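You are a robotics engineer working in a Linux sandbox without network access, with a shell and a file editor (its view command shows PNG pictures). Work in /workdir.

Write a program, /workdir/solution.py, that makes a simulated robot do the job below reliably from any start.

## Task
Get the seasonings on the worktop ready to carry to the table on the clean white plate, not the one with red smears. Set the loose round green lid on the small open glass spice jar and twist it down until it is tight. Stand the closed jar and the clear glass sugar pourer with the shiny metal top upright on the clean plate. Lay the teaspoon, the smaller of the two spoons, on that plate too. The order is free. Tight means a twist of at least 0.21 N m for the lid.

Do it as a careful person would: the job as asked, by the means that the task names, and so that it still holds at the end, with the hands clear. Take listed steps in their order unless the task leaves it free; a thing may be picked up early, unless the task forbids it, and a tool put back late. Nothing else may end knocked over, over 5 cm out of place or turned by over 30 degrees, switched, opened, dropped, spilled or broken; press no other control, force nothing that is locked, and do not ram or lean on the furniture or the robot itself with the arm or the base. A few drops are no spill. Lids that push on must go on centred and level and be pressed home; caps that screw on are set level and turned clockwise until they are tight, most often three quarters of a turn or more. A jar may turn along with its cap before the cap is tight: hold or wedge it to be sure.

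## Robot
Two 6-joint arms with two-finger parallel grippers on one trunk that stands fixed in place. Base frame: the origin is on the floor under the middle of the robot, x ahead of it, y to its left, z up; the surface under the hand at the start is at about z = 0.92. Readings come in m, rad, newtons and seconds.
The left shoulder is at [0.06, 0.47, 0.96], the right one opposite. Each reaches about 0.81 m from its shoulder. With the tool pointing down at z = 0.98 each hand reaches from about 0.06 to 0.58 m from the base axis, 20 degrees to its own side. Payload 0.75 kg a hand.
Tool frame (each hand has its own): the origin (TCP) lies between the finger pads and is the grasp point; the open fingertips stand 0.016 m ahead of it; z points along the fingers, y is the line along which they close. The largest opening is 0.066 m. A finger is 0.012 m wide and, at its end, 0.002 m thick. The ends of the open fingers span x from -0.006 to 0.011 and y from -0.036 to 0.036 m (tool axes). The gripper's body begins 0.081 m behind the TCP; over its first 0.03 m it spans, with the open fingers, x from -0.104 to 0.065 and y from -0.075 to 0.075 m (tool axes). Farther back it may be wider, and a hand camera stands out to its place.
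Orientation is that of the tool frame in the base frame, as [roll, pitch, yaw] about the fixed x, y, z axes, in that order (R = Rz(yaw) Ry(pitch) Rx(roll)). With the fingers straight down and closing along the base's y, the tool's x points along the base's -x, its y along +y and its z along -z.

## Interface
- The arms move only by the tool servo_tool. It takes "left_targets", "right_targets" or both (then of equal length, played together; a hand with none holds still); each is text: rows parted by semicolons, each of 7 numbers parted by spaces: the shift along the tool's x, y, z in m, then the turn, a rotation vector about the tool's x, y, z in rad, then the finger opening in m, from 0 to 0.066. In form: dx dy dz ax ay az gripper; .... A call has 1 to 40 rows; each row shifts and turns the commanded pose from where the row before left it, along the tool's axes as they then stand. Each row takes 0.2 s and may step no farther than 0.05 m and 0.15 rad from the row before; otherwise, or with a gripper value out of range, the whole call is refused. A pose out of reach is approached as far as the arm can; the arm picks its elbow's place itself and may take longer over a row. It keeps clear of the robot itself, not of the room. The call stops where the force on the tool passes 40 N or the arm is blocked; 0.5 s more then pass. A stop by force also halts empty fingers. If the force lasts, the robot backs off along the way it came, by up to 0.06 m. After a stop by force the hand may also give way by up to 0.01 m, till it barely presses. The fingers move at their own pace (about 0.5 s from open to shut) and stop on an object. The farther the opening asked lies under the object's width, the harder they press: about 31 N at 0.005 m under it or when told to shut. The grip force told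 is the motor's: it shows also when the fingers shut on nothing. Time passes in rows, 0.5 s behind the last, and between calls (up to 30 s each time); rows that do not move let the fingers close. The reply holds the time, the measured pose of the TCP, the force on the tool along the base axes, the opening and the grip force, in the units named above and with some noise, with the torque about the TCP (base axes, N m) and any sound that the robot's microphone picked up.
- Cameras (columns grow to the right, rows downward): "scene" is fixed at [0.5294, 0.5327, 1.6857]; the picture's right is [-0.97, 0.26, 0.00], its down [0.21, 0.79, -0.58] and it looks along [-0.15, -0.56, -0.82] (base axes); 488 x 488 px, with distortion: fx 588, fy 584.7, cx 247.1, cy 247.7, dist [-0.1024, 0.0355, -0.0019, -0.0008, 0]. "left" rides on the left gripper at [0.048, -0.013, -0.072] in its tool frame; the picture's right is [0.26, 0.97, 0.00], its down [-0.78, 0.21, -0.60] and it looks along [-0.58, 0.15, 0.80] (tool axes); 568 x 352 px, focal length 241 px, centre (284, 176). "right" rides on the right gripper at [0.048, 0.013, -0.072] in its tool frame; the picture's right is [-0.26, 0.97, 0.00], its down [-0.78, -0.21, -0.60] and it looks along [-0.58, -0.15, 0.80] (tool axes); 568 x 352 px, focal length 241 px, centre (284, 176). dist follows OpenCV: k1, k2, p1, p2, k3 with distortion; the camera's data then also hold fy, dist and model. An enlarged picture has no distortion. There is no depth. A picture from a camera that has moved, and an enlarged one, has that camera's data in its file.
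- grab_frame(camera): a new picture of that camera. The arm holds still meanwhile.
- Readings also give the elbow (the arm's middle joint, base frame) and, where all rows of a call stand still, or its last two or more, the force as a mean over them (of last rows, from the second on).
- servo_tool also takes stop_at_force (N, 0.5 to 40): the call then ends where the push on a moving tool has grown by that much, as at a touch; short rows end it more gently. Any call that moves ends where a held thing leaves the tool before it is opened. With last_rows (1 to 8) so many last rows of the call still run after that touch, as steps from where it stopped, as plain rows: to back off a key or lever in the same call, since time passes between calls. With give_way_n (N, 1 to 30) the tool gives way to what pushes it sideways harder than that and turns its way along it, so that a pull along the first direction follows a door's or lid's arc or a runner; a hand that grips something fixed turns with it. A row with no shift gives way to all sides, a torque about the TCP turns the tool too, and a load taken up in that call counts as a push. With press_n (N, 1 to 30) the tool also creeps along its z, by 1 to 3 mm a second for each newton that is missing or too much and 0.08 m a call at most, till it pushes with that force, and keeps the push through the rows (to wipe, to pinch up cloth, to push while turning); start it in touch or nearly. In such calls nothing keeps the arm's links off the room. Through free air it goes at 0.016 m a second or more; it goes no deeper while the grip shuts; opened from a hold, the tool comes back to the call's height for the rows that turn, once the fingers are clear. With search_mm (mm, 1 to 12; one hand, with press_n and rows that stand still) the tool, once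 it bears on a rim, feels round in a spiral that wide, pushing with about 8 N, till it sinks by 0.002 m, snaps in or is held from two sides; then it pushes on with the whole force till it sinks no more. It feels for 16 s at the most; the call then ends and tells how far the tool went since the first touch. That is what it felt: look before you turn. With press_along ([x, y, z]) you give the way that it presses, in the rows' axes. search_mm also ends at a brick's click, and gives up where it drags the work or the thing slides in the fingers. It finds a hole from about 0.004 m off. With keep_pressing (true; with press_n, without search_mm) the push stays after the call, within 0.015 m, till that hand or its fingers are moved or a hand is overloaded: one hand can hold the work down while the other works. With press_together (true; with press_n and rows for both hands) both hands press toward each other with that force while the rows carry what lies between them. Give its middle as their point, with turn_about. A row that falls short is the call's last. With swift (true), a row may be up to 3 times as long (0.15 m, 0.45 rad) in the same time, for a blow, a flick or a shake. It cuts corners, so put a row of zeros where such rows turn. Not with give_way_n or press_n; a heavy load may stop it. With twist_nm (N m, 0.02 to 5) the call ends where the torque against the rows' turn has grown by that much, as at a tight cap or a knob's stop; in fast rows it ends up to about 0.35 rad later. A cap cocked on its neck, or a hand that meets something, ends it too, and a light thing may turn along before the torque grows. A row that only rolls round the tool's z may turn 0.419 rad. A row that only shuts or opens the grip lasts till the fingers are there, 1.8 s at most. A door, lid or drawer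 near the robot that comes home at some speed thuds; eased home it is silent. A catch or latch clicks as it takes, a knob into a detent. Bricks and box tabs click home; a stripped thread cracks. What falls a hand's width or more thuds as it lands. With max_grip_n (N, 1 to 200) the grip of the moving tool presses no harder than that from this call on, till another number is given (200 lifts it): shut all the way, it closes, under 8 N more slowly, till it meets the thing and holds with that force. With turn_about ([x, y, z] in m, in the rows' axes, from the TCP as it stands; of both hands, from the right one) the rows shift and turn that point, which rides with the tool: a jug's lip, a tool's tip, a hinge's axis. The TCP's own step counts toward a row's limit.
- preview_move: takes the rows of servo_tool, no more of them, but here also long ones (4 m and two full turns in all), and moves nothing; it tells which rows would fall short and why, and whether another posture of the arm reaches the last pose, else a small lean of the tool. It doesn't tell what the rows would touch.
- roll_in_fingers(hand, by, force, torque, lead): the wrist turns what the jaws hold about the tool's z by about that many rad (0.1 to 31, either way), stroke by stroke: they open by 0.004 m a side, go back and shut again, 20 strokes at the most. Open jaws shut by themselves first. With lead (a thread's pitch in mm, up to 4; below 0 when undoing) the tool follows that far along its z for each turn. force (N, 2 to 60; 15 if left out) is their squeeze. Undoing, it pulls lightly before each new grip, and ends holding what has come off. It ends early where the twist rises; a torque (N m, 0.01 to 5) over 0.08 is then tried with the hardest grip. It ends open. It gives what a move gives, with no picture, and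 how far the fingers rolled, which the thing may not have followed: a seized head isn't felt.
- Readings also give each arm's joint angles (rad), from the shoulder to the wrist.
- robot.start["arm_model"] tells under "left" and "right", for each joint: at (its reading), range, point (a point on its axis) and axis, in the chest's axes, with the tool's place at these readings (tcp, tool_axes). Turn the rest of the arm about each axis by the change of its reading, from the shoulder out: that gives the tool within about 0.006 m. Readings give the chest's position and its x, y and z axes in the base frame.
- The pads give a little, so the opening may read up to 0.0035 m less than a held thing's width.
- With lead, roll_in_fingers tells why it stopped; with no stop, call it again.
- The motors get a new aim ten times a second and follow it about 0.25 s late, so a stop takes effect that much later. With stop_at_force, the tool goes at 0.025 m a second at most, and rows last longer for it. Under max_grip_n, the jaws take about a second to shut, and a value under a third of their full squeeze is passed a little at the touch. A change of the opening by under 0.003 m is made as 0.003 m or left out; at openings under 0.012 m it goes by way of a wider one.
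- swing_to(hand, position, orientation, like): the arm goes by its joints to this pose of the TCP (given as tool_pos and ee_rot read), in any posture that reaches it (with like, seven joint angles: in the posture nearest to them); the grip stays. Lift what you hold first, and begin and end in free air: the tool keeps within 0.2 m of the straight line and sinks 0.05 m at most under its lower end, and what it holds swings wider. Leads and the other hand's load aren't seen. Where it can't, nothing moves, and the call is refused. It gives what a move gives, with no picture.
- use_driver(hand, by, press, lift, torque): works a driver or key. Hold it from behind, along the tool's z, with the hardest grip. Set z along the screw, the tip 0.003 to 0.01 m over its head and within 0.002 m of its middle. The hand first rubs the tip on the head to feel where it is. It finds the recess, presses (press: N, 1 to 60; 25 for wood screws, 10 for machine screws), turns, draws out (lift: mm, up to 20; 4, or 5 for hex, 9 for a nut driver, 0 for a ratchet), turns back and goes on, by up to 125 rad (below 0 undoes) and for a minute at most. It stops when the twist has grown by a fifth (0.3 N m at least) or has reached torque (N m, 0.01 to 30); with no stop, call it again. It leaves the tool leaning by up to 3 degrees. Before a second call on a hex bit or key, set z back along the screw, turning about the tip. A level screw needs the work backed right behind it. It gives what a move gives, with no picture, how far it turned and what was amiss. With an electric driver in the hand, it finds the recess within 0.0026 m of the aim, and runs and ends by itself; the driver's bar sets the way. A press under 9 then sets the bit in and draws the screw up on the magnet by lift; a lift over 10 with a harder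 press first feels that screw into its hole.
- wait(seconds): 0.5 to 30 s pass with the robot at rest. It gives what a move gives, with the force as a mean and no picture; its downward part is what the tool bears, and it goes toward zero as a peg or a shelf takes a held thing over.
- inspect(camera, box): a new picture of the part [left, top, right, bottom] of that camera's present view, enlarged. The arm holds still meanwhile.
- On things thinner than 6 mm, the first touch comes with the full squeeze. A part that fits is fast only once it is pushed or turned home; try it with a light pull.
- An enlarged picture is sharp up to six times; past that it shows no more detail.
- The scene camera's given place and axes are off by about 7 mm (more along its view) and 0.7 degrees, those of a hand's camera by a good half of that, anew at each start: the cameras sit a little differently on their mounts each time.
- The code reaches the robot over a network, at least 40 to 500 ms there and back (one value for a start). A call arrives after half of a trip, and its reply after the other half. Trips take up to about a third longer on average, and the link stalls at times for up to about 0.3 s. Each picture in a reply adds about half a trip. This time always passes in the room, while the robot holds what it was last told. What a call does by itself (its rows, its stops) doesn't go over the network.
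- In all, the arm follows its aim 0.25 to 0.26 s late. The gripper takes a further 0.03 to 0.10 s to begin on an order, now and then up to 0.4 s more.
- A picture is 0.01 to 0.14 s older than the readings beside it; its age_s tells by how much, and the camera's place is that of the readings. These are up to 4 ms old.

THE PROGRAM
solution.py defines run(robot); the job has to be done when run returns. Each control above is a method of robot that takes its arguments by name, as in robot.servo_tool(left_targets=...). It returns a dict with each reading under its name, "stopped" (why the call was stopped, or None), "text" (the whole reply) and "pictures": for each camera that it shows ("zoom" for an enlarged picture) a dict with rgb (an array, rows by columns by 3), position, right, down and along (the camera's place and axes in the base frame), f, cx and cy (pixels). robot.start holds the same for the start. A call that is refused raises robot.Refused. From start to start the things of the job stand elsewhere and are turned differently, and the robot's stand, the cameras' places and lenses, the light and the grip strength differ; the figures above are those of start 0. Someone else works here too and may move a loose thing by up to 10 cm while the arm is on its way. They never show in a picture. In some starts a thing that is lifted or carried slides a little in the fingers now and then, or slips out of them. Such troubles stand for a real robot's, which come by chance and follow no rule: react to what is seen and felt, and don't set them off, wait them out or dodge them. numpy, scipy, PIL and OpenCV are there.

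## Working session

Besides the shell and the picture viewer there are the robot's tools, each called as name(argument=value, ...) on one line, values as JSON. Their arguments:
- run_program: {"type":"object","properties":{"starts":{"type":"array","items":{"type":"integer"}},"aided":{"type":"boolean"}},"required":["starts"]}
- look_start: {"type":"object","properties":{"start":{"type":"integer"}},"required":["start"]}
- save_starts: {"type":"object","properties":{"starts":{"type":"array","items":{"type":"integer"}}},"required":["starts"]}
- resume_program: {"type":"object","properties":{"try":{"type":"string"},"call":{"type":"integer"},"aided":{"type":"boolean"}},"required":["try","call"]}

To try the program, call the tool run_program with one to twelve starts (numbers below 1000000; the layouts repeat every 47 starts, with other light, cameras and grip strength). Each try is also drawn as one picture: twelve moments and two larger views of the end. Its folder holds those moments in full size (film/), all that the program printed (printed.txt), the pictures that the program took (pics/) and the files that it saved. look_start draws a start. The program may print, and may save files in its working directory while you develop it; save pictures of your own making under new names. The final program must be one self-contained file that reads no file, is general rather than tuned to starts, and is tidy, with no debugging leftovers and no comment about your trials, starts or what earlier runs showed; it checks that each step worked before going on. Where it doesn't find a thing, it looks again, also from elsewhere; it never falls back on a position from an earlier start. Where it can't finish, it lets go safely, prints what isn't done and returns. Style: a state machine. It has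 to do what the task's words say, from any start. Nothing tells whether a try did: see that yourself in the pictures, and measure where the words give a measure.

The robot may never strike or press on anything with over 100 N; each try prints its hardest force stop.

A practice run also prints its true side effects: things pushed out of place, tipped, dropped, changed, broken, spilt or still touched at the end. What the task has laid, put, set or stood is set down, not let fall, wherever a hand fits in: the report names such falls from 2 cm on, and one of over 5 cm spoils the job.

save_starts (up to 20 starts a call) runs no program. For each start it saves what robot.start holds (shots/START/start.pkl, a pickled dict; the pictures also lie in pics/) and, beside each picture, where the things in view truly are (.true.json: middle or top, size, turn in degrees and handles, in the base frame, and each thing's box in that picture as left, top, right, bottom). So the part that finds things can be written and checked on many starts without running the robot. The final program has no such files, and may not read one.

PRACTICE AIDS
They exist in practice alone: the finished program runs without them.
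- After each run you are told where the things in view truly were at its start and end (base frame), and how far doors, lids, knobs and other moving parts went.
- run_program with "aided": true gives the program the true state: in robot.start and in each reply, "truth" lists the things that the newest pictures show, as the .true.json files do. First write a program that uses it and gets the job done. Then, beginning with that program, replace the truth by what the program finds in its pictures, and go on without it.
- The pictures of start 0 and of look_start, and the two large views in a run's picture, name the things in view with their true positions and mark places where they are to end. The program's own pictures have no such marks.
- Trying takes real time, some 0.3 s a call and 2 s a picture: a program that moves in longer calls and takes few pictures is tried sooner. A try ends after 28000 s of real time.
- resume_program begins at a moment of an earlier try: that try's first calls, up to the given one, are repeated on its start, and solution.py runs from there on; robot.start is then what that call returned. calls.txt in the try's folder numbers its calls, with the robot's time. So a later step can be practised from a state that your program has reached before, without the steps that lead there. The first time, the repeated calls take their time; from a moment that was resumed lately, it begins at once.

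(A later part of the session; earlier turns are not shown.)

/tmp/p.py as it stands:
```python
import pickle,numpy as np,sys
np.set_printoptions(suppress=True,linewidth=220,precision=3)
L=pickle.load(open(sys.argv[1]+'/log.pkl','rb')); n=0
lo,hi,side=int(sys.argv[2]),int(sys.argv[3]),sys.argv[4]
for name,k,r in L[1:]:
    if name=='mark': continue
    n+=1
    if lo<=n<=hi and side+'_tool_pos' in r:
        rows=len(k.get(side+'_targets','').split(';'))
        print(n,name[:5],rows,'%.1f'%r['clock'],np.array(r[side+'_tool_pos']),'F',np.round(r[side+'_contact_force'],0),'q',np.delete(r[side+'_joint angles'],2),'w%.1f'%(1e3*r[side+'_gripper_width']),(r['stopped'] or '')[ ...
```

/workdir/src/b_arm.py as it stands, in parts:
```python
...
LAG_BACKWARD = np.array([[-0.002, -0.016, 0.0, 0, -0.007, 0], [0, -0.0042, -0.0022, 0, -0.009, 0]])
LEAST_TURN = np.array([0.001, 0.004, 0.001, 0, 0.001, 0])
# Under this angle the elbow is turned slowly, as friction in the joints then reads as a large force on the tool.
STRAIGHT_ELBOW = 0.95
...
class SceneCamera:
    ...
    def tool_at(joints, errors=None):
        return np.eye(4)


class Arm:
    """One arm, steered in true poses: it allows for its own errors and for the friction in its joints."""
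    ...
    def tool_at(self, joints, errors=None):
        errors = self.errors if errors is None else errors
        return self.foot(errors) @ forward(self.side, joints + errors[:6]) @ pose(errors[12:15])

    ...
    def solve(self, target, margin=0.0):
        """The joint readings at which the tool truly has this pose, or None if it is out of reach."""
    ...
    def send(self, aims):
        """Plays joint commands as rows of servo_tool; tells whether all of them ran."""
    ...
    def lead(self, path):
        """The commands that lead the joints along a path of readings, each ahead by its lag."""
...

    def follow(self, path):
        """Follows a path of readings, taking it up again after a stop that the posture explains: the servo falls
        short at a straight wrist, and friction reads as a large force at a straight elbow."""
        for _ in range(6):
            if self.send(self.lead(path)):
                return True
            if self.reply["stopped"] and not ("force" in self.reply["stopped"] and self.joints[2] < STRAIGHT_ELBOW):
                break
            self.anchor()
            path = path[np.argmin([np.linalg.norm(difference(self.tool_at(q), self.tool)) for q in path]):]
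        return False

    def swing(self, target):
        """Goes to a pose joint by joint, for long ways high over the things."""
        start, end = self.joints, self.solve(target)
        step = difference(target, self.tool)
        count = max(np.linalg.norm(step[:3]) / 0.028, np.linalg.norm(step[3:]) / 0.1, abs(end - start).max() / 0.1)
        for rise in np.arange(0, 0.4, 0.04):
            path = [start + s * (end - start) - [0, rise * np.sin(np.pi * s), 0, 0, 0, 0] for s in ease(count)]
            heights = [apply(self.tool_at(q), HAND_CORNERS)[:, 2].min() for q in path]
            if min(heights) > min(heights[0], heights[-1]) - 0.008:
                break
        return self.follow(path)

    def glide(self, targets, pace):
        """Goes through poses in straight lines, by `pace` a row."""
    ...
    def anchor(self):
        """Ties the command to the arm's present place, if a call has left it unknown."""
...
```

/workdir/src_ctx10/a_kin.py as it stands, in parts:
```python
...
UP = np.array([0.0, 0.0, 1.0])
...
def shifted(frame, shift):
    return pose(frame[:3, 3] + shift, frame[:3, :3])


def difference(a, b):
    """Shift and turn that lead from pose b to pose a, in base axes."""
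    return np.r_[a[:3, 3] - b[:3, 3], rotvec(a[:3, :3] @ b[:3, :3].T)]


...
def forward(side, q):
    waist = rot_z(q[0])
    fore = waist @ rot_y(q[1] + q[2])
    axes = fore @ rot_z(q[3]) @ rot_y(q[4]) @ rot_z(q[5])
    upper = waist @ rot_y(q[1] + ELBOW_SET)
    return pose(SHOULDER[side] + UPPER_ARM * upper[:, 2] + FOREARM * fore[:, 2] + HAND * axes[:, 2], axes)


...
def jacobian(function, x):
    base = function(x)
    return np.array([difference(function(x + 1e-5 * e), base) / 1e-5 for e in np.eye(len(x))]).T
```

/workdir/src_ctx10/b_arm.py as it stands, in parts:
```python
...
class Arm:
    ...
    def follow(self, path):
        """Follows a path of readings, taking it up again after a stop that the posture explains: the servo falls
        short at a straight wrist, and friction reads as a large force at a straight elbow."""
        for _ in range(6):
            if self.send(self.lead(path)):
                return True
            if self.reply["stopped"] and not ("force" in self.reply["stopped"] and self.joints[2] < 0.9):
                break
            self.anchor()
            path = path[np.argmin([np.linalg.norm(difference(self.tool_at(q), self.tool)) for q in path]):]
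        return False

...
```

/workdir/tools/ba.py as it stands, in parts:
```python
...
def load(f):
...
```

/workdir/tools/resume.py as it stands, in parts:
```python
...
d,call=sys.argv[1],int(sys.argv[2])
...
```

```bash
cd /workdir && cp final_v1.py solution.py; python3 tools/tr.py runs/042_start46 | grep -v "again\|look_again" | sed 's/(the readings.*//; s/: the force on the tool passed its limit//' | cut -c1-150; python3 /tmp/p.py runs/042_start46 8 32 left
```

```text
0 0s state stand_pourer
0 0s plan pourer cost=5.0 None goal=None None
0 0s plan pourer cost=5.0 None goal=None None
0 0s plan pourer cost=14.461 left goal=[385. 106.   9.] p1.40
10 422s at grasp pourer miss=[ 0.1 -0.7  0.2 -0.3 -0.   0. ] err=[ 8. -2.]
11 423s shut pourer width=23.9 miss=[ 0.9  0.3 -0.5 -0.2  0.2  0. ]
12 servo_tool >> stopped in row 9 (left hand) at 40 N 
14 servo_tool >> stopped in row 9 (left hand) at 40 N 
16 servo_tool >> stopped in row 9 (left hand) at 40 N 
18 servo_tool >> stopped in row 10 (left hand) at 40 N 
20 servo_tool >> stopped in row 9 (left hand) at 40 N 
22 servo_tool >> stopped in row 9 (left hand) at 40 N 
23 443s trouble 
23 443s state recover
27 449s down pourer width=22.6 miss=[-0.3 -1.5  2.1 -0.4 -0.5 -0.8]
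29 451s placed pourer goal=[652. -16. -25.] z67 tilt 0
45 463s state stand_pourer
45 463s plan pourer cost=5.0 None goal=None None
45 463s plan pourer cost=4.474 left goal=[385. -50. -58.] p1.40
56 484s at grasp pourer miss=[ 0.   0.4  0.4 -0.1 -0.3 -0. ] err=[ 6.2 -0.6]
57 486s shut pourer width=25.1 miss=[-0.1  0.2 -1.1 -0.3 -0.2  0.1]
58 servo_tool >> stopped in row 8 (left hand) at 40 N 
60 servo_tool >> stopped in row 5 (left hand) at 40 N 
62 servo_tool >> stopped in row 5 (left hand) at 40 N 
64 servo_tool >> stopped in row 6 (left hand) at 40 N 
66 servo_tool >> stopped in row 7 (left hand) at 40 N 
68 servo_tool >> stopped in row 4 (left hand) at 40 N 
69 502s trouble 
69 502s state recover
70 servo_tool >> stopped in row 5 (left hand) at 40 N 
74 510s down pourer width=24.8 miss=[ 0.2 -0.4 -0.6 -0.4 -0.4  0. ]
76 514s placed pourer goal=[648. -17. -40.] z67 tilt 0
92 525s state stand_pourer
92 525s plan pourer cost=5.0 None goal=None None
92 525s plan pourer cost=5.0 None goal=None None
92 525s plan pourer cost=22.684 right goal=[385. 106.  61.] p1.10
105 549s at grasp pourer miss=[-0.3  1.   1.5  0.1  0.   0.3] err=[ 9.4 -2.2]
106 550s shut pourer width=25.1 miss=[-1.3  1.3  1.6  0.   0.1  0.4]
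107 servo_tool >> stopped in row 10 (right hand) at 40 N 
109 servo_tool >> stopped in row 5 (right hand) at 40 N 
111 servo_tool >> stopped in row 4 (right hand) at 40 N 
113 servo_tool >> stopped in row 11 (right hand) at 40 N 
115 servo_tool >> stopped in row 10 (right hand) at 40 N 
117 servo_tool >> stopped in row 9 (right hand) at 40 N 
118 569s trouble 
118 569s state recover
120 servo_tool >> stopped in row 3 (right hand) at 40 N 
122 servo_tool >> stopped in row 2 (right hand) at 40 N 
124 servo_tool >> stopped in row 2 (right hand) at 40 N 
128 servo_tool >> stopped in row 2 (right hand) at 40 N 
129 servo_tool >> stopped in row 4 (right hand) at 40 N 
131 servo_tool >> stopped in row 3 (right hand) at 40 N 
133 587s down pourer width=24.8 miss=[-0.6  0.7  1.5  0.2 -0.1  0.2]
135 592s placed pourer goal=[653. -20.  37.] z67 tilt 0
149 600s state stand_pourer
149 600s plan pourer cost=5.0 None goal=None None
149 600s plan pourer cost=5.0 None goal=None None
149 600s plan pourer cost=10.425 right goal=[386. 106.  61.] p1.10
159 620s at grasp pourer miss=[ 0.4  0.8 -0.1 -0.  -0.2  0.1] err=[ 8.7 -2.1]
160 621s shut pourer width=25.1 miss=[ 0.   1.7  0.2 -0.3 -0.4  0.2]
161 servo_tool >> stopped in row 10 (right hand) at 40 N 
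163 servo_tool >> stopped in row 6 (right hand) at 40 N 
165 635s carried pourer width=25.1 miss=[ 0.2 -0.3 -1.8 -0.1 -0.1 -0.1]
170 640s down pourer width=25.1 miss=[-1.1 -0.  -0.3  0.5 -0.1  0.6]
172 644s placed pourer goal=[386. 106.  61.] z74 tilt 0
177 651s state check
9 servo 18 420.7 [ 0.649 -0.016  1.054] F [-17.  20.   3.] q [ 0.782  0.937  0.637 -1.129  0.401  1.112] w56.1 
10 servo 2 421.8 [ 0.651 -0.016  1.052] F [-15.  19.   3.] q [ 0.782  0.948  0.623 -1.112  0.408  1.096] w56.1 
11 servo 2 423.0 [ 0.652 -0.015  1.052] F [-9. 10.  2.] q [ 0.778  0.946  0.623 -1.098  0.41   1.084] w23.9 
12 servo 40 425.3 [ 0.65  -0.014  1.051] F [-14.  15.  -0.] q [ 0.782  0.942  0.616 -1.038  0.429  1.021] w23.9 stopped in row 9 (
13 swing 1 426.2 [ 0.65  -0.014  1.051] F [-5.  5.  6.] q [ 0.78   0.941  0.62  -1.037  0.429  1.019] w23.9 
14 servo 40 428.6 [ 0.649 -0.015  1.051] F [-12.  14.  -0.] q [ 0.782  0.942  0.616 -1.031  0.429  1.014] w23.9 stopped in row 9 (
15 swing 1 429.4 [ 0.649 -0.015  1.051] F [-2.  3.  7.] q [ 0.782  0.942  0.616 -1.026  0.431  1.009] w23.6 
16 servo 40 431.8 [ 0.649 -0.016  1.052] F [-5.  6.  1.] q [ 0.784  0.944  0.611 -1.028  0.431  1.011] w23.6 stopped in row 9 (
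17 swing 1 432.7 [ 0.649 -0.016  1.051] F [-9.  9.  5.] q [ 0.784  0.944  0.611 -1.023  0.431  1.004] w23.6 
18 servo 40 435.2 [ 0.649 -0.015  1.051] F [-13.  16.   0.] q [ 0.784  0.942  0.618 -1.038  0.433  1.018] w23.6 stopped in row 10 
19 swing 1 436.1 [ 0.649 -0.015  1.051] F [-5.  5.  7.] q [ 0.784  0.942  0.614 -1.028  0.435  1.007] w23.6 
20 servo 40 438.6 [ 0.648 -0.015  1.054] F [-18.  20.   0.] q [ 0.785  0.937  0.62  -1.035  0.435  1.018] w22.6 stopped in row 9 (
21 swing 1 439.5 [ 0.648 -0.015  1.054] F [-5.  5.  6.] q [ 0.785  0.935  0.621 -1.037  0.435  1.019] w22.6 
22 servo 40 441.9 [ 0.648 -0.014  1.054] F [-15.  15.  -1.] q [ 0.785  0.935  0.625 -1.051  0.436  1.033] w22.6 stopped in row 9 (
23 swing 1 442.8 [ 0.648 -0.014  1.054] F [-6.  6.  7.] q [ 0.785  0.934  0.627 -1.049  0.436  1.033] w22.6 
24 servo 4 444.6 [ 0.65  -0.015  1.064] F [-7.  8.  1.] q [ 0.78   0.946  0.578 -1.002  0.438  0.979] w22.6 
25 servo 4 446.1 [ 0.649 -0.017  1.059] F [ 2. -4.  2.] q [ 0.78   0.941  0.607 -1.047  0.412  1.028] w22.6 
26 servo 2 447.2 [ 0.651 -0.015  1.059] F [-0. -2.  3.] q [ 0.778  0.941  0.609 -1.047  0.408  1.026] w22.6 
27 servo 6 449.1 [ 0.651 -0.017  1.054] F [ 8. -7.  4.] q [ 0.778  0.941  0.634 -1.124  0.387  1.105] w22.6 
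28 servo 2 450.3 [ 0.65  -0.017  1.053] F [-2.  3.  3.] q [ 0.78   0.942  0.634 -1.122  0.391  1.107] w55.5 
29 servo 1 451.4 [ 0.648 -0.017  1.053] F [ 19. -22.  -7.] q [ 0.78   0.925  0.665 -1.15   0.38   1.14 ] w55.5 
30 servo 2 452.7 [ 0.647 -0.018  1.054] F [ 14. -18.  -7.] q [ 0.78   0.923  0.668 -1.161  0.374  1.147] w65.4 
31 servo 1 453.6 [ 0.647 -0.018  1.055] F [ 10. -11.  -8.] q [ 0.78   0.923  0.668 -1.161  0.374  1.147] w65.4 
32 servo 7 455.7 [ 0.633 -0.005  1.136] F [ 1.  1. -7.] q [ 0.782  0.82   0.583 -0.799  0.483  0.756] w65.4 
```

```bash
cd /workdir && python3 /tmp/p.py runs/042_start46 54 76 left | cut -c1-170; python3 /tmp/p.py runs/042_start46 104 112 right | cut -c1-170;  python3 /tmp/p.py runs/042_start46 159 166 right | cut -c1-170
```

```text
54 servo 15 481.7 [ 0.645 -0.018  1.049] F [-26.  22.  -3.] q [ 0.696  0.867  0.766 -0.047  0.145 -0.002] w55.5 
55 servo 2 482.9 [ 0.644 -0.02   1.05 ] F [-1.  0.  6.] q [ 0.698  0.867  0.768 -0.016  0.138 -0.035] w55.5 
56 servo 2 484.0 [ 0.644 -0.019  1.047] F [ 2. -1.  5.] q [ 0.698  0.867  0.777 -0.019  0.131 -0.031] w55.5 
57 servo 2 485.5 [ 0.644 -0.02   1.045] F [10. -6.  7.] q [ 0.698  0.869  0.78  -0.026  0.124 -0.019] w25.1 
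58 servo 38 487.8 [ 0.641 -0.021  1.046] F [-5.  2. -1.] q [ 0.703  0.867  0.759 -0.038  0.178 -0.014] w25.1 stopped in row 8 (
59 swing 1 488.7 [ 0.641 -0.021  1.046] F [-3.  3.  7.] q [ 0.703  0.866  0.759 -0.033  0.178 -0.019] w25.1 
60 servo 35 490.2 [ 0.641 -0.021  1.047] F [ 3. -4. -0.] q [ 0.703  0.864  0.763 -0.026  0.178 -0.024] w25.1 stopped in row 5 (
61 swing 1 491.3 [ 0.641 -0.021  1.046] F [-2.  1.  8.] q [ 0.703  0.864  0.763 -0.026  0.182 -0.026] w25.1 
62 servo 35 493.0 [ 0.64  -0.021  1.048] F [-8.  6. -3.] q [ 0.703  0.86   0.775 -0.012  0.157 -0.037] w25.1 stopped in row 5 (
63 swing 1 493.9 [ 0.641 -0.021  1.046] F [-3.  2.  6.] q [ 0.703  0.862  0.777 -0.01   0.159 -0.037] w25.1 
64 servo 35 495.6 [ 0.638 -0.02   1.06 ] F [-20.  19.  -7.] q [ 0.703  0.838  0.778 -0.038  0.166 -0.01 ] w25.1 stopped in row 6 (
65 swing 1 496.5 [ 0.639 -0.02   1.049] F [ 1. -1.  2.] q [ 0.703  0.85   0.782 -0.038  0.169 -0.01 ] w25.1 
66 servo 35 498.4 [ 0.637 -0.021  1.053] F [-16.  16.  -4.] q [ 0.707  0.843  0.789 -0.047  0.161  0.002] w25.1 stopped in row 7 (
67 swing 1 499.3 [ 0.638 -0.021  1.046] F [2. 0. 5.] q [ 0.707  0.85   0.791 -0.049  0.166  0.002] w25.1 
68 servo 32 500.6 [ 0.634 -0.021  1.05 ] F [-25.  22.  -6.] q [ 0.709  0.831  0.817 -0.031  0.148 -0.014] w25.1 stopped in row 4 (
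69 swing 1 501.5 [ 0.634 -0.021  1.046] F [-7.  7.  4.] q [ 0.709  0.834  0.819 -0.024  0.154 -0.023] w25.1 
70 servo 9 503.0 [ 0.633 -0.021  1.049] F [ 8. -9.  3.] q [ 0.71   0.829  0.826 -0.054  0.143  0.012] w24.8 stopped in row 5 (
71 swing 1 503.9 [ 0.633 -0.021  1.046] F [-0. -1.  6.] q [ 0.71   0.831  0.827 -0.054  0.147  0.014] w24.8 
72 servo 9 506.4 [ 0.643 -0.02   1.062] F [-29.  23.  -8.] q [ 0.7    0.86   0.731 -0.017  0.19  -0.028] w24.8 
73 servo 3 507.8 [ 0.644 -0.02   1.054] F [-3.  3.  2.] q [ 0.7    0.866  0.75  -0.021  0.159 -0.028] w24.8 
74 servo 6 509.7 [ 0.644 -0.02   1.046] F [ 5. -3.  5.] q [ 0.698  0.871  0.775 -0.023  0.124 -0.023] w24.8 
75 servo 2 511.0 [ 0.644 -0.021  1.046] F [ 5. -5.  4.] q [ 0.698  0.871  0.778  0.003  0.117 -0.049] w55.8 
76 servo 13 514.2 [0.61  0.007 1.069] F [ 23. -19.   0.] q [ 0.7    0.648  1.117  0.023 -0.009 -0.066] w55.8 
104 servo 3 547.7 [ 0.649 -0.021  1.064] F [-3. -4. -8.] q [ 0.653  0.855  0.574 -0.014  0.611  0.042] w55.8 
105 servo 3 549.0 [ 0.647 -0.02   1.058] F [30. 24.  6.] q [0.653 0.85  0.599 0.    0.6   0.03 ] w55.8 
106 servo 2 550.2 [ 0.646 -0.02   1.058] F [ 3.  2. -1.] q [0.653 0.846 0.602 0.003 0.6   0.026] w25.1 
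107 servo 40 552.9 [ 0.645 -0.017  1.069] F [-13. -10.  -6.] q [ 0.66   0.871  0.52  -0.007  0.66   0.038] w25.1 stopped in row 10 
108 swing 1 553.8 [ 0.646 -0.017  1.058] F [6. 4. 7.] q [ 0.66   0.881  0.524 -0.005  0.667  0.038] w25.1 
109 servo 40 555.4 [ 0.646 -0.019  1.06 ] F [-1. -2. -0.] q [0.654 0.852 0.586 0.003 0.613 0.024] w25.1 stopped in row 5 (
110 swing 1 556.2 [ 0.647 -0.019  1.058] F [-5. -4.  5.] q [0.654 0.853 0.588 0.002 0.614 0.026] w25.1 
111 servo 40 557.6 [ 0.647 -0.019  1.058] F [16. 13.  7.] q [0.654 0.852 0.593 0.    0.604 0.024] w25.1 stopped in row 4 (
112 swing 1 558.5 [ 0.647 -0.019  1.058] F [-4. -4.  7.] q [0.654 0.852 0.593 0.    0.602 0.024] w25.1 
159 servo 2 619.8 [ 0.644 -0.026  1.056] F [-26. -19.  -6.] q [ 0.651  0.801  0.695 -0.009  0.552  0.035] w55.5 
160 servo 2 621.1 [ 0.644 -0.026  1.057] F [-9. -6.  0.] q [ 0.653  0.803  0.693 -0.014  0.552  0.035] w25.1 
161 servo 40 623.7 [ 0.637 -0.023  1.071] F [-6. -4. -3.] q [ 0.661  0.782  0.682 -0.014  0.585  0.04 ] w25.1 stopped in row 10 
162 swing 1 624.6 [ 0.637 -0.023  1.06 ] F [3. 1. 3.] q [ 0.661  0.794  0.684 -0.012  0.59   0.04 ] w25.1 
163 servo 38 626.5 [ 0.629 -0.019  1.071] F [-27. -20. -10.] q [ 0.674  0.759  0.724 -0.021  0.567  0.047] w25.1 stopped in row 6 (
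164 swing 1 627.4 [ 0.629 -0.019  1.059] F [2. 2. 4.] q [ 0.674  0.771  0.726 -0.019  0.572  0.045] w25.1 
165 servo 36 635.3 [0.381 0.104 1.091] F [11. 17. -1.] q [ 1.065  0.44   1.21  -0.026  0.401  0.054] w25.1 
```

```bash
cd /workdir && cat > /tmp/s3.py <<'E'
import pickle,numpy as np,glob,os
np.set_printoptions(suppress=True,linewidth=220,precision=2)
out=[]
for d in sorted(glob.glob('runs/03[1-9]_*')+glob.glob('runs/02[2-7]_*')):
    if not os.path.exists(d+'/log.pkl'): continue
    L=pickle.load(open(d+'/log.pkl','rb'))[1:]; n=0; last=None
    for i,(name,k,r) in enumerate(L):
        if name=='mark':
            if k['name']=='shut':
                s='left' if 'left_targets' in lk else 'right'
                q=np.delete(last[s+'_joint angles'],2)
                if q[2]<.9: out.append((q[2],d[5:],n,k['thing'],s,q))
            continue
        n+=1
        if name=='servo_tool': last,lk=r,k
for o in sorted(out,key=lambda o:o[0]): print(*o[1:])
E
python3 /tmp/s3.py
```

```text
039_start46 248 pourer left [ 0.78  0.94  0.62 -1.1   0.41  1.08]
039_start46 297 pourer left [ 0.78  0.94  0.65 -1.13  0.39  1.11]
024_start3 328 pourer left [ 0.62  0.8   0.71 -0.06  0.57 -0.  ]
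024_start8 59 spoon left [ 0.99  0.9   0.72 -0.61  1.13  1.53]
032_start102 57 spoon left [ 0.99  0.88  0.75 -0.62  1.11  1.55]
031_start30 57 spoon left [ 1.22  0.86  0.77 -0.26  0.86  0.33]
032_start101 59 spoon left [ 0.95  0.81  0.82 -0.39  1.05  1.24]
027_start12 59 spoon left [ 0.88  0.81  0.88  0.22  0.73 -0.79]
039_start5027 58 spoon left [ 0.84  0.77  0.88  0.47  1.33 -1.29]
```

```bash
cd /workdir && cp src_ctx10/b_arm.py src/b_arm.py && python3 - <<'E'
p='src/b_arm.py'; s=open(p).read()
a='''LEAST_TURN = np.array([0.001, 0.004, 0.001, 0, 0.001, 0])
'''
b=a+'''# With the elbow under this angle, the friction of shoulder and elbow can read as enough force to stop a call.
STRAIGHT_ELBOW = 0.95
'''
assert a in s; s=s.replace(a,b)
a=s[s.index('    def follow(self, path):'):s.index('    def swing(self, target):')]
b='''    def stairs(self, path):
        """A path on which the shoulder and a straight elbow go up and down together, so that their frictions cancel."""
        steps = []
        for a, b in zip([self.joints] + path, path):
            bend = (b[2] - a[2]) * np.sign(a[1] - b[1]) * (min(a[2], b[2]) < STRAIGHT_ELBOW)
            if bend < 0.004:
                steps.append(b)
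                continue
            corners = np.linspace(a, b, int(bend / 0.025) + 2)
            for last, corner in zip(corners, corners[1:]):
                top = corner.copy()
                top[1:3] = np.minimum(last, corner)[1:3] - 1.5 * LEAST_TURN[1:3]
                steps += [top, top, corner, corner]
        return steps

    def follow(self, path):
        """Follows a path of readings, taking it up again after a stop that the posture explains: the servo falls
        short at a straight wrist, and friction reads as a large force at a straight elbow, above all with a load."""
        stepwise = self.load > 0.05
        for _ in range(6):
            if self.send(self.lead(self.stairs(path) if stepwise else path)):
                return True
            if self.reply["stopped"]:
                if "force" not in self.reply["stopped"] or self.joints[2] > STRAIGHT_ELBOW:
                    break
                stepwise = True
            self.anchor()
            path = path[np.argmin([np.linalg.norm(difference(self.tool_at(q), self.tool)) for q in path]):]
        return False

'''
s=s.replace(a,b); open(p,'w').write(s)
E
sed -i 's/q\[2\]<.9:/q[2]<1.05 and k["thing"] in ("jar","pourer"):/' /tmp/s3.py; python3 /tmp/s3.py; python3 tools/resume.py runs/039_start46 237
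```

```text
039_start46 248 pourer left [ 0.78  0.94  0.62 -1.1   0.41  1.08]
039_start46 297 pourer left [ 0.78  0.94  0.65 -1.13  0.39  1.11]
024_start3 328 pourer left [ 0.62  0.8   0.71 -0.06  0.57 -0.  ]
035_start123 246 pourer left [ 0.55  0.68  0.91 -0.02  0.45 -0.02]
022_start29 266 pourer left [ 0.55  0.68  0.93 -0.02  0.44 -0.01]
034_start123 419 pourer left [ 0.55  0.67  0.93 -0.01  0.44 -0.03]
036_start128 304 pourer right [ 0.72  0.78  0.93 -0.09  0.02  0.01]
025_start34 22 pourer right [ 0.72  0.78  0.94 -0.12  0.02  0.04]
033_start110 243 jar left [ 1.09  0.7   0.95 -0.    0.7   0.02]
035_start125 250 pourer left [ 0.67  0.66  0.95 -0.12  0.45  0.06]
022_start31 236 pourer left [ 0.67  0.66  0.96 -0.11  0.45  0.05]
022_start24 256 pourer left [ 0.68  0.65  0.97 -0.09  0.39 -0.09]
034_start118 270 pourer left [ 0.68  0.66  0.97 -0.08  0.39 -0.08]
035_start124 284 jar left [ 1.13  0.68  0.98 -0.04  0.75 -0.  ]
036_start128 268 jar left [ 1.04  0.72  0.98 -0.03  0.6  -0.08]
022_start24 284 pourer left [ 0.69  0.59  0.99 -0.09  0.59 -0.08]
024_start8 236 pourer left [0.56 0.64 0.99 0.04 0.44 0.  ]
026_start37 86 pourer left [ 0.59  0.59  0.99  0.02  0.59 -0.04]
024_start37 325 jar left [ 1.04  0.7   1.    0.02  0.54 -0.04]
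032_start102 294 pourer left [0.57 0.63 1.   0.04 0.45 0.02]
036_start130 304 pourer left [ 0.86  0.53  1.    0.02  0.81 -0.07]
026_start37 49 jar left [ 1.04  0.69  1.01  0.03  0.53 -0.05]
036_start131 233 jar left [ 1.04  0.69  1.03  0.03  0.52 -0.05]
035_start25 241 jar left [ 1.1   0.69  1.04  0.02  0.57 -0.05]
024_start3 300 jar left [ 1.07  0.68  1.04 -0.04  0.54 -0.02]
035_start119 215 jar left [ 1.1   0.69  1.04  0.02  0.58 -0.06]
027_start12 215 jar left [ 1.04  0.68  1.05  0.    0.53 -0.03]
1793 lines
state stand_pourer at call 237
```

resume_program(try="039_start46", call=237, aided=true)

```text
start 46: the program ran to its end; ended at 969 s after 332 calls; force stops 54, the hardest at 40 N; side effects: none; picture: runs/043_start46/film.png
truly, at the start (base frame, m): teaspoon middle [0.317, -0.032, 0.927], turned -8.0 degrees; side plate middle [0.371, 0.137, 0.93], turned -4.0 degrees; spice jar middle [0.451, -0.09, 0.97], turned -66.0 degrees; sugar pourer middle [0.644, -0.014, 0.987], turned 71.0 degrees; lid middle [0.43, -0.25, 0.929], turned -90.0 degrees; coffee tin lid middle [0.605, -0.145, 0.988], turned -90.0 degrees; dishwasher tablet middle [0.547, -0.242, 0.931], turned -86.0 degrees; ground coffee tin middle [0.605, -0.145, 0.955], turned -90.0 degrees; dishwasher tablet middle [0.546, -0.283, 0.931], turned -96.0 degrees; tumbler middle [0.555, 0.295, 0.966], turned -90.0 degrees; mug middle [0.598, 0.175, 0.967], turned 155.0 degrees; tablet dish middle [0.565, -0.28, 0.934], turned -90.0 degrees; dishwasher tablet middle [0.585, -0.26, 0.931], turned -82.0 degrees; dishwasher tablet middle [0.582, -0.312, 0.931], turned -102.0 degrees
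truly, at the end (base frame, m): teaspoon middle [0.325, 0.131, 0.938], turned 89.0 degrees; side plate middle [0.371, 0.137, 0.93], turned -4.0 degrees; spice jar middle [0.381, 0.176, 0.976], turned -49.0 degrees; sugar pourer middle [0.658, -0.02, 0.987], turned 73.0 degrees; lid middle [0.381, 0.176, 1.021], turned 64.0 degrees; spoon middle [0.35, 0.55, 0.929], turned -90.0 degrees
truly, parts that move: kettle lid turns from 0 (shut) to 82 (open) degrees: -0 at the start, -0 to -0 on the way, -0 at the end; kitchen scale tare button slides from 0 (shut) to 2 (open) mm: -0 at the start, -0 to -0 on the way, -0 at the end; kettle switch turns from 0 (shut) to 14 (open) degrees: 0 at the start, 0 to 0 on the way, 0 at the end
In stand_pourer: the left arm was stopped: None.
In stand_pourer: the right arm was stopped: stopped in row 40 (right hand): the held thing left the tool; the commanded pose is now the measured one.
In stand_pourer: the left arm was stopped: None.
In stand_pourer: the left arm was stopped: None.
In stand_pourer: there is no free way for the pourer.
In stand_pourer: the left arm was stopped: None.
In stand_pourer: the left arm was stopped: None.
In recover: the left arm was stopped: None.
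In stand_pourer: there is no free way for the pourer.
Not done: the sugar pourer on the plate.
```

```bash
cd /workdir; python3 tools/tr.py runs/043_start46 | grep -v "again\|look_again" | sed 's/(the readings.*//; s/: the force on the tool passed its limit//' | cut -c1-120 | head -40; python3 /tmp/p.py runs/043_start46 11 20 left | cut -c1-170
cat src/a_kin.py src_ctx10/b_arm.py > solution.py && cat >> solution.py <<'E'
def run(robot):
    np.set_printoptions(suppress=True,precision=3,linewidth=200)
    arm=Arm(robot,'left'); arm.grip=0.0
    def show(w):
        r=arm.reply; F=np.array(r['left_contact_force']); M=np.array(r['left_torque'])
        J=jacobian(lambda x: forward('left',x),arm.joints); tau=-J.T@np.r_[F,M]
        print(w,'z%.3f'%r['left_tool_pos'][2],'F',F.round(0),'tau',tau.round(1),'q',arm.joints[[1,2,3,4]],'lead',((arm.aim-arm.joints)*1e3).round(0),(r['stopped'] or '')[:17])
    arm.anchor(); show('start')
    def step(w,d):
        a=arm.aim+np.array(d); arm.send([a,a]); show(w)
        if arm.adrift: arm.anchor(); show(' anchor')
    for i in range(4): step('sh-',[0,-.02,0,0,0,0])
    for i in range(4): step('el+',[0,0,.015,0,0,0])
    for i in range(3): step('sh+',[0,.012,0,0,0,0])
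    for i in range(2): step('el+',[0,0,.02,0,0,0])
    for i in range(2): step('el-',[0,0,-.01,0,0,0])
    for i in range(4): step('sh-',[0,-.02,0,0,0,0])
    for i in range(2): step('wr+',[0,0,0,0,.02,0])
    for i in range(2): step('wr-',[0,0,0,0,-.02,0])
    for i in range(2): step('az+',[.01,0,0,0,0,0])
E
```

```text
0 0s state stand_pourer
0 0s plan pourer cost=5.0 None goal=None None
0 0s plan pourer cost=5.0 None goal=None None
0 0s plan pourer cost=14.461 left goal=[385. 106.   9.] p1.40
10 419s at grasp pourer miss=[-0.2 -0.3 -0.3 -0.1  0.   0. ] err=[ 8. -2.]
11 420s shut pourer width=23.6 miss=[ 0.8  0.1 -0.2  0.1  0.2 -0.1]
12 servo_tool >> stopped in row 37 (left hand) at 40 N 
14 servo_tool >> stopped in row 40 (left hand) at 40 N 
17 servo_tool >> stopped in row 14 (left hand) at 40 N 
19 servo_tool >> stopped in row 4 (left hand) at 40 N 
21 servo_tool >> stopped in row 6 (left hand) at 40 N 
23 servo_tool >> stopped in row 7 (left hand) at 40 N 
24 460s trouble 
24 460s state recover
28 474s down pourer width=23.2 miss=[-1.2 -1.9  1.6 -0.6 -0.5 -0.8]
30 477s placed pourer goal=[652. -16. -25.] z67 tilt 0
46 487s state stand_pourer
46 487s plan pourer cost=5.0 None goal=None None
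46 487s plan pourer cost=5.0 None goal=None None
46 487s plan pourer cost=19.432 right goal=[385. 106.  61.] p1.10
60 510s at grasp pourer miss=[-1.2  0.7 -0.1  0.  -0.   0.4] err=[6.7 0.5]
61 512s shut pourer width=26.4 miss=[-1.5 -0.2 -1.2 -0.1  0.4  0.3]
62 servo_tool >> stopped in row 40 (right hand): the held thing left the tool; the commanded pose is now the measured on
62 522s trouble 
62 522s state recover
79 534s state stand_pourer
79 534s plan pourer cost=5.0 None goal=None None
79 534s plan pourer cost=5.0 None goal=None None
79 534s plan pourer cost=22.247 left goal=[385. 106.   9.] p1.40
89 553s at grasp pourer miss=[ 0.1 -0.1 -0.2  0.  -0.2  0. ] err=[ 8.2 -1.9]
90 554s shut pourer width=24.2 miss=[ 0.4  0.4 -0.9 -0.3  0.1  0.1]
91 servo_tool >> stopped in row 40 (left hand) at 40 N 
94 servo_tool >> stopped in row 19 (left hand) at 40 N 
96 servo_tool >> stopped in row 18 (left hand) at 40 N 
98 servo_tool >> stopped in row 10 (left hand) at 40 N 
100 servo_tool >> stopped in row 17 (left hand) at 40 N 
102 servo_tool >> stopped in row 18 (left hand) at 40 N 
103 597s trouble 
103 597s state recover
108 622s down pourer width=23.2 miss=[-0.7 -1.2  6.7 -0.9 -0.9 -0.5]
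11 servo 2 420.0 [ 0.652 -0.015  1.052] F [-16.  19.   4.] q [ 0.778  0.948  0.62  -1.082  0.41   1.063] w23.6 
12 servo 40 428.0 [ 0.648 -0.015  1.054] F [-1.  2.  0.] q [ 0.787  0.937  0.628 -1.094  0.435  1.084] w23.2 stopped in row 37 
13 swing 1 428.9 [ 0.648 -0.015  1.053] F [-3.  2.  6.] q [ 0.787  0.937  0.63  -1.093  0.435  1.086] w23.2 
14 servo 40 437.8 [ 0.646 -0.015  1.054] F [ 2. -2.  1.] q [ 0.789  0.929  0.646 -1.108  0.426  1.098] w23.2 stopped in row 40 
15 swing 1 438.7 [ 0.646 -0.016  1.053] F [-5.  4.  6.] q [ 0.789  0.929  0.648 -1.108  0.426  1.098] w23.2 
16 servo 40 447.4 [ 0.648 -0.016  1.058] F [ 14. -12. -15.] q [ 0.787  0.939  0.609 -1.066  0.436  1.049] w23.2 
17 servo 40 450.7 [ 0.645 -0.014  1.055] F [ 1. -1.  0.] q [ 0.791  0.918  0.665 -1.14   0.428  1.134] w23.2 stopped in row 14 
18 swing 1 451.6 [ 0.645 -0.014  1.054] F [-2.  2.  7.] q [ 0.791  0.918  0.667 -1.14   0.429  1.134] w23.2 
19 servo 40 453.1 [ 0.645 -0.014  1.055] F [-1.  0. -0.] q [ 0.791  0.918  0.663 -1.138  0.433  1.129] w23.2 stopped in row 4 (
20 swing 1 454.0 [ 0.645 -0.014  1.054] F [-2.  2.  6.] q [ 0.791  0.918  0.665 -1.136  0.433  1.126] w23.2 
```

resume_program(try="039_start46", call=248, aided=true)

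```text
start 46: the program ran to its end; ended at 449 s after 26 calls; force stops 0; side effects: sugar pourer is still touched; picture: runs/044_start46/film.png
truly, at the start (base frame, m): teaspoon middle [0.317, -0.032, 0.927], turned -8.0 degrees; side plate middle [0.371, 0.137, 0.93], turned -4.0 degrees; spice jar middle [0.451, -0.09, 0.97], turned -66.0 degrees; sugar pourer middle [0.644, -0.014, 0.987], turned 71.0 degrees; lid middle [0.43, -0.25, 0.929], turned -90.0 degrees; coffee tin lid middle [0.605, -0.145, 0.988], turned -90.0 degrees; dishwasher tablet middle [0.547, -0.242, 0.931], turned -86.0 degrees; ground coffee tin middle [0.605, -0.145, 0.955], turned -90.0 degrees; dishwasher tablet middle [0.546, -0.283, 0.931], turned -96.0 degrees; tumbler middle [0.555, 0.295, 0.966], turned -90.0 degrees; mug middle [0.598, 0.175, 0.967], turned 155.0 degrees; tablet dish middle [0.565, -0.28, 0.934], turned -90.0 degrees; dishwasher tablet middle [0.585, -0.26, 0.931], turned -82.0 degrees; dishwasher tablet middle [0.582, -0.312, 0.931], turned -102.0 degrees
truly, at the end (base frame, m): teaspoon middle [0.325, 0.131, 0.938], turned 89.0 degrees; side plate middle [0.371, 0.137, 0.93], turned -4.0 degrees; spice jar middle [0.381, 0.176, 0.976], turned -49.0 degrees; sugar pourer middle [0.645, 0.002, 0.992], turned 75.0 degrees; coffee tin lid middle [0.605, -0.145, 0.988], turned -90.0 degrees; kettle switch middle [0.693, -0.143, 0.958], turned to 0.0 degrees (shut 0.0, open 14.0); kettle lid middle [0.79, -0.091, 1.135], turned to -0.0 degrees (shut 0.0, open 82.0); ground coffee tin middle [0.605, -0.145, 0.955], turned -90.0 degrees; kettle middle [0.79, -0.119, 1.034], turned -90.0 degrees; mug middle [0.598, 0.175, 0.967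], turned 155.0 degrees; kettle base middle [0.79, -0.087, 0.931], turned -90.0 degrees; kitchen scale middle [0.785, 0.135, 0.929], turned -90.0 degrees; kettle base plug middle [0.938, 0.03, 1.09], turned -90.0 degrees; dishwasher tablet middle [0.547, -0.242, 0.931], turned -86.0 degrees; dishwasher tablet middle [0.585, -0.26, 0.931], turned -82.0 degrees; lid middle [0.381, 0.176, 1.021], turned 64.0 degrees
truly, parts that move: kettle lid turns from 0 (shut) to 82 (open) degrees: -0 at the start, -0 to -0 on the way, -0 at the end; kitchen scale tare button slides from 0 (shut) to 2 (open) mm: -0 at the start, -0 to -0 on the way, -0 at the end; kettle switch turns from 0 (shut) to 14 (open) degrees: 0 at the start, 0 to 0 on the way, 0 at the end
 -57.  -8.  -9.   2.  12.] 
el+ z1.052 F [ 10. -12.  -7.] tau [ 2.3 -6.2 -2.3  0.4  1.2 -0. ] q [0.917 0.665 1.087 0.41 ] lead [ -1. -54.   7.  14.  -1. -11.] 
el+ z1.052 F [ 19. -22.  -3.] tau [ 3.8 -4.8 -0.   0.2  2.4  0. ] q [0.906 0.683 1.093 0.411] lead [  0. -43.   4.   8.  -2.  -4.] 
sh+ z1.053 F [ 2. -4. -1.] tau [ 0.9 -0.8 -0.   0.   0.4 -0. ] q [0.905 0.683 1.087 0.411] lead [ -0. -30.   3.  14.  -2. -11.] 
sh+ z1.053 F [  9. -12.   4.] tau [ 2.2  1.7  2.6 -0.1  1.5  0.2] q [0.904 0.686 1.093 0.41 ] lead [ -0. -17.   0.   8.  -1.  -4.] 
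sh+ z1.053 F [  8. -11.   6.] tau [ 2.1  3.1  3.3 -0.2  1.5  0.1] q [0.903 0.691 1.115 0.408] lead [  0.  -4.  -4. -14.   1.  19.] 
el+ z1.053 F [ 5. -7.  8.] tau [ 1.5  5.5  4.5 -0.6  1.3  0.1] q [0.899 0.695 1.103 0.407] lead [-0. -0. 12. -2.  2.  3.] 
el+ z1.053 F [ 14. -16.  10.] tau [ 2.4  5.3  5.8 -0.7  2.5  0. ] q [0.891 0.707 1.105 0.403] lead [-1.  8. 19. -4.  6.  3.] 
el- z1.053 F [0. 0. 8.] tau [ 0.   6.3  4.  -0.4  0.8  0.2] q [0.892 0.704 1.1   0.409] lead [ 0.  7. 13.  1.  0.  0.] 
el- z1.053 F [ 5. -7.  9.] tau [ 1.1  5.6  4.4 -0.4  1.1  0.2] q [0.892 0.707 1.114 0.408] lead [  0.   7.  -0. -13.   2.  16.] 
sh- z1.053 F [ 13. -12.   5.] tau [ 0.6  2.   3.1 -0.3  1.6  0.1] q [0.892 0.706 1.112 0.407] lead [  0. -13.   0. -11.   2.  14.] 
sh- z1.053 F [ 15. -17.  -1.] tau [ 3.  -2.9  0.6  0.   2.  -0. ] q [0.891 0.707 1.108 0.407] lead [  1. -32.  -1.  -7.   2.  10.] 
sh- z1.053 F [ 19. -21.  -5.] tau [ 3.3 -6.3 -1.   0.5  2.2  0.1] q [0.89  0.709 1.103 0.407] lead [  1. -51.  -3.  -2.   2.   5.] 
sh- z1.052 F [ 15. -15. -10.] tau [ 2.  -9.3 -3.6  0.6  1.2 -0.1] q [0.888 0.711 1.089 0.41 ] lead [  1. -69.  -4.  12.  -1. -11.] 
wr+ z1.053 F [  9. -11.  -9.] tau [ 2.4 -8.2 -3.6  0.7  1.  -0. ] q [0.887 0.71  1.094 0.43 ] lead [  1. -68.  -3.   7.  -1.  -2.] 
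wr+ z1.053 F [ 13. -15.  -9.] tau [ 2.8 -8.3 -3.1  0.6  1.6 -0.1] q [0.884 0.71  1.089 0.451] lead [  1. -65.  -4.  12.  -2.  -7.] 
wr- z1.054 F [ 17. -20.  -7.] tau [ 3.5 -7.6 -1.9  0.5  1.9 -0. ] q [0.883 0.711 1.087 0.438] lead [  1. -64.  -5.  14.  -9.  -9.] 
wr- z1.055 F [ 7. -8. -7.] tau [ 0.8 -6.8 -3.2  0.6  0.   0.1] q [0.884 0.709 1.077 0.421] lead [  0. -65.  -2.  24. -12. -19.] 
az+ z1.057 F [ 19. -24.  -7.] tau [ 4.6 -8.4 -2.2  0.7  2.1  0.1] q [0.881 0.712 1.086 0.414] lead [  3. -62.  -5.  15.  -4.  -9.] 
az+ z1.056 F [ 17. -20.  -9.] tau [ 3.6 -9.2 -3.1  0.6  1.7 -0.1] q [0.881 0.714 1.087 0.41 ] lead [  3. -62.  -7.  14.  -0.  -7.]
```

```bash
cd /workdir && cp final_v1.py solution.py; head -9 runs/044_start46/printed.txt
```

```text
start z1.052 F [-4.  3.  7.] tau [-0.3  5.5  3.1 -0.4  0.1  0.1] q [0.943 0.626 1.101 0.409] lead [-0. -0.  0. -0.  0. -2.] 
sh- z1.052 F [ 3. -4.  1.] tau [ 0.9  0.4  0.7 -0.1  0.6  0. ] q [0.943 0.626 1.101 0.409] lead [ -0. -20.   0.  -0.   0.   0.] 
sh- z1.052 F [ 3. -2. -4.] tau [ 0.2 -3.3 -1.7  0.2  0.2 -0. ] q [0.943 0.624 1.086 0.411] lead [ -0. -40.   3.  15.  -1. -18.] 
sh- z1.052 F [ 3. -3. -7.] tau [ 0.9 -5.3 -2.9  0.4  0.2 -0. ] q [0.942 0.626 1.082 0.411] lead [ -0. -59.   1.  19.  -1. -21.] 
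sh- z1.053 F [ 22. -27. -10.] tau [  5.1 -11.1  -3.8   1.    2.4   0.1] q [0.939 0.63  1.094 0.408] lead [ -1. -76.  -3.   7.   1.  -5.] 
el+ z1.052 F [ 11. -14. -10.] tau [ 2.6 -8.7 -3.8  0.7  1.1 -0. ] q [0.931 0.646 1.094 0.41 ] lead [ -0. -67.  -4.   7.  -0.  -5.] 
el+ z1.052 F [ 20. -25.  -6.] tau [ 4.8 -7.8 -1.8  0.6  2.4  0.1] q [0.92  0.665 1.11  0.407] lead [ -1. -57.  -8.  -9.   2.  12.] 
el+ z1.052 F [ 10. -12.  -7.] tau [ 2.3 -6.2 -2.3  0.4  1.2 -0. ] q [0.917 0.665 1.087 0.41 ] lead [ -1. -54.   7.  14.  -1. -11.] 
el+ z1.052 F [ 19. -22.  -3.] tau [ 3.8 -4.8 -0.   0.2  2.4  0. ] q [0.906 0.683 1.093 0.411] lead [  0. -43.   4.   8.  -2.  -4.] 
```

```bash
cd /workdir && cp src_ctx10/b_arm.py src/b_arm.py && cat src/a_kin.py src_ctx10/b_arm.py > solution.py && cat >> solution.py <<'E'
def run(robot):
    np.set_printoptions(suppress=True,precision=3,linewidth=200)
    arm=Arm(robot,'left'); arm.grip=0.0; arm.load=.25
    def show(w):
        r=arm.reply; F=np.array(r['left_contact_force'])
        print(w,np.array(r['left_tool_pos']),'F',F.round(0),'q',arm.joints[[1,2]],'w%.1f'%(arm.width*1e3),(r['stopped'] or '')[:17])
    arm.anchor(); show('start')
    t0=arm.tool; up=shifted(t0,.016*UP); way=np.array([-.265,.12,0]); way/=np.linalg.norm(way)
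    def sol(d): return arm.solve(shifted(up,d*way),-.05)
    for pace in (.012,.02,.03,.045,.03,.045,.02):
        arm.anchor(); arm.glide([shifted(up,0*way)],.02); show('up')
        ok=arm.send(arm.lead([sol(0)]+[sol(d) for d in np.arange(pace,.046,pace)]+[sol(d) for d in (.057,.066,.07)])); show('in %.3f'%pace)
E
```

```text
(no output)
```

resume_program(try="039_start46", call=248, aided=true)

```text
start 46: the program ran to its end; ended at 447 s after 16 calls; force stops 1, the hardest at 40 N; side effects: sugar pourer is still touched; picture: runs/045_start46/film.png
truly, at the start (base frame, m): teaspoon middle [0.317, -0.032, 0.927], turned -8.0 degrees; side plate middle [0.371, 0.137, 0.93], turned -4.0 degrees; spice jar middle [0.451, -0.09, 0.97], turned -66.0 degrees; sugar pourer middle [0.644, -0.014, 0.987], turned 71.0 degrees; lid middle [0.43, -0.25, 0.929], turned -90.0 degrees; coffee tin lid middle [0.605, -0.145, 0.988], turned -90.0 degrees; dishwasher tablet middle [0.547, -0.242, 0.931], turned -86.0 degrees; ground coffee tin middle [0.605, -0.145, 0.955], turned -90.0 degrees; dishwasher tablet middle [0.546, -0.283, 0.931], turned -96.0 degrees; tumbler middle [0.555, 0.295, 0.966], turned -90.0 degrees; mug middle [0.598, 0.175, 0.967], turned 155.0 degrees; tablet dish middle [0.565, -0.28, 0.934], turned -90.0 degrees; dishwasher tablet middle [0.585, -0.26, 0.931], turned -82.0 degrees; dishwasher tablet middle [0.582, -0.312, 0.931], turned -102.0 degrees
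truly, at the end (base frame, m): teaspoon middle [0.325, 0.131, 0.938], turned 89.0 degrees; side plate middle [0.371, 0.137, 0.93], turned -4.0 degrees; spice jar middle [0.381, 0.176, 0.976], turned -49.0 degrees; sugar pourer middle [0.588, 0.014, 0.998], turned 74.0 degrees; coffee tin lid middle [0.605, -0.145, 0.988], turned -90.0 degrees; kitchen scale tare button middle [0.699, 0.08, 0.939], slid to -0.0 (shut 0.0, open 0.002); mug middle [0.598, 0.175, 0.967], turned 155.0 degrees; ground coffee tin middle [0.605, -0.145, 0.955], turned -90.0 degrees; kettle switch middle [0.693, -0.143, 0.958], turned to 0.0 degrees (shut 0.0, open 14.0); kettle lid middle [0.79, -0.091, 1.135], turned to -0.0 degrees (shut 0.0, open 82.0); kettle middle [0.79, -0.119, 1.034], turned -90.0 degrees; lid middle [0.381, 0.176, 1.021], turned 64.0 degrees; kitchen scale middle [0.785, 0.135, 0.929], turned -90.0 degrees; kettle base middle [0.79, -0.087, 0.931], turned -90.0 degrees; dishwasher tablet middle [0.547, -0.242, 0.931], turned -86.0 degrees; tumbler middle [0.555, 0.295, 0.966], turned -90.0 degrees
truly, parts that move: kitchen scale tare button slides from 0 (shut) to 2 (open) mm: -0 at the start, -0 to -0 on the way, -0 at the end; kettle switch turns from 0 (shut) to 14 (open) degrees: 0 at the start, 0 to 0 on the way, 0 at the end; kettle lid turns from 0 (shut) to 82 (open) degrees: -0 at the start, -0 to -0 on the way, -0 at the end
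start [ 0.651 -0.015  1.052] F [-4.  3.  7.] q [0.943 0.626] w23.6 
up [ 0.652 -0.015  1.057] F [-13.  15.  -3.] q [0.953 0.581] w23.6 
in 0.012 [ 0.646 -0.014  1.058] F [-16.  18.  -0.] q [0.911 0.66 ] w23.6 stopped in row 4 
up [ 0.649 -0.017  1.067] F [-18.  22.  -0.] q [0.945 0.57 ] w23.6 
in 0.020 [0.589 0.017 1.065] F [ 20. -19.  -7.] q [0.612 1.192] w23.6 
up [ 0.65  -0.016  1.068] F [-18.  21.   0.] q [0.94 0.58] w23.6 
in 0.030 [0.589 0.017 1.065] F [ 19. -19.  -6.] q [0.612 1.19 ] w23.6 
up [ 0.65  -0.016  1.067] F [-17.  20.   1.] q [0.942 0.575] w23.6 
in 0.045 [0.589 0.017 1.065] F [ 20. -19.  -6.] q [0.611 1.193] w22.9 
up [ 0.649 -0.016  1.068] F [-18.  22.  -1.] q [0.937 0.583] w22.9 
in 0.030 [0.588 0.018 1.065] F [ 20. -19.  -6.] q [0.608 1.197] w22.6 
up [ 0.649 -0.015  1.067] F [-18.  22.  -0.] q [0.932 0.593] w22.9 
in 0.045 [0.589 0.018 1.064] F [ 19. -20.  -6.] q [0.61  1.199] w22.6 
up [ 0.649 -0.015  1.068] F [-19.  22.  -1.] q [0.934 0.587] w22.6 
in 0.020 [0.589 0.017 1.064] F [ 19. -19.  -6.] q [0.611 1.194] w22.6
```

```bash
cd /workdir && python3 - <<'E'
p='src/b_arm.py'; s=open(p).read()
a='''LEAST_TURN = np.array([0.001, 0.004, 0.001, 0, 0.001, 0])
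'''
b=a+'''# With the elbow under this angle, the friction in the joints can read as enough force to stop a slow call.
STRAIGHT_ELBOW = 0.95
'''
assert a in s; s=s.replace(a,b)
a='    def follow(self, path):'
b='''    def hasten(self, path):
        """The path with longer steps where the hand draws back from a straight elbow."""
        kept = [self.joints]
        for q, after in zip(path, path[1:]):
            drawing_back = kept[-1][2] < q[2] < STRAIGHT_ELBOW and q[1] < kept[-1][1]
            if not drawing_back or np.linalg.norm(difference(self.tool_at(after), self.tool_at(kept[-1]))[:3]) > 0.04:
                kept.append(q)
        return kept[1:] + path[-1:]

'''+a
s=s.replace(a,b)
a='self.send(self.lead(path))'; assert s.count(a)==1; s=s.replace(a,'self.send(self.lead(self.hasten(path)))')
a='self.joints[2] < 0.9)'; assert a in s; s=s.replace(a,'self.joints[2] < STRAIGHT_ELBOW)')
open(p,'w').write(s)
E
diff -r src src_ctx10 | grep -v pycache; python3 tools/resume.py runs/039_start46 237
```

```text
diff -r src/b_arm.py src_ctx10/b_arm.py
12,13d11
< # With the elbow under this angle, the friction in the joints can read as enough force to stop a slow call.
< STRAIGHT_ELBOW = 0.95
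134,142d131
<     def hasten(self, path):
<         """The path with longer steps where the hand draws back from a straight elbow."""
<         kept = [self.joints]
<         for q, after in zip(path, path[1:]):
<             drawing_back = kept[-1][2] < q[2] < STRAIGHT_ELBOW and q[1] < kept[-1][1]
<             if not drawing_back or np.linalg.norm(difference(self.tool_at(after), self.tool_at(kept[-1]))[:3]) > 0.04:
<                 kept.append(q)
<         return kept[1:] + path[-1:]
< 
147c136
<             if self.send(self.lead(self.hasten(path))):
---
>             if self.send(self.lead(path)):
149c138
<             if self.reply["stopped"] and not ("force" in self.reply["stopped"] and self.joints[2] < STRAIGHT_ELBOW):
---
>             if self.reply["stopped"] and not ("force" in self.reply["stopped"] and self.joints[2] < 0.9):
diff -r src/f_job.py src_ctx10/f_job.py
461,463c461,462
<         # Pressing may have left the command far below the hand: it rises till it is free to be anchored.
<         for high in [shifted(arm.tool, rise * UP) for rise in (0.03, 0.055, 0.08, 0.105)]:
<             self.go(arm, [high], 0.005)
---
>         for _ in range(4):
>             self.go(arm, [shifted(arm.tool, 0.025 * UP)], 0.005)
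1784 lines
state stand_pourer at call 237
```

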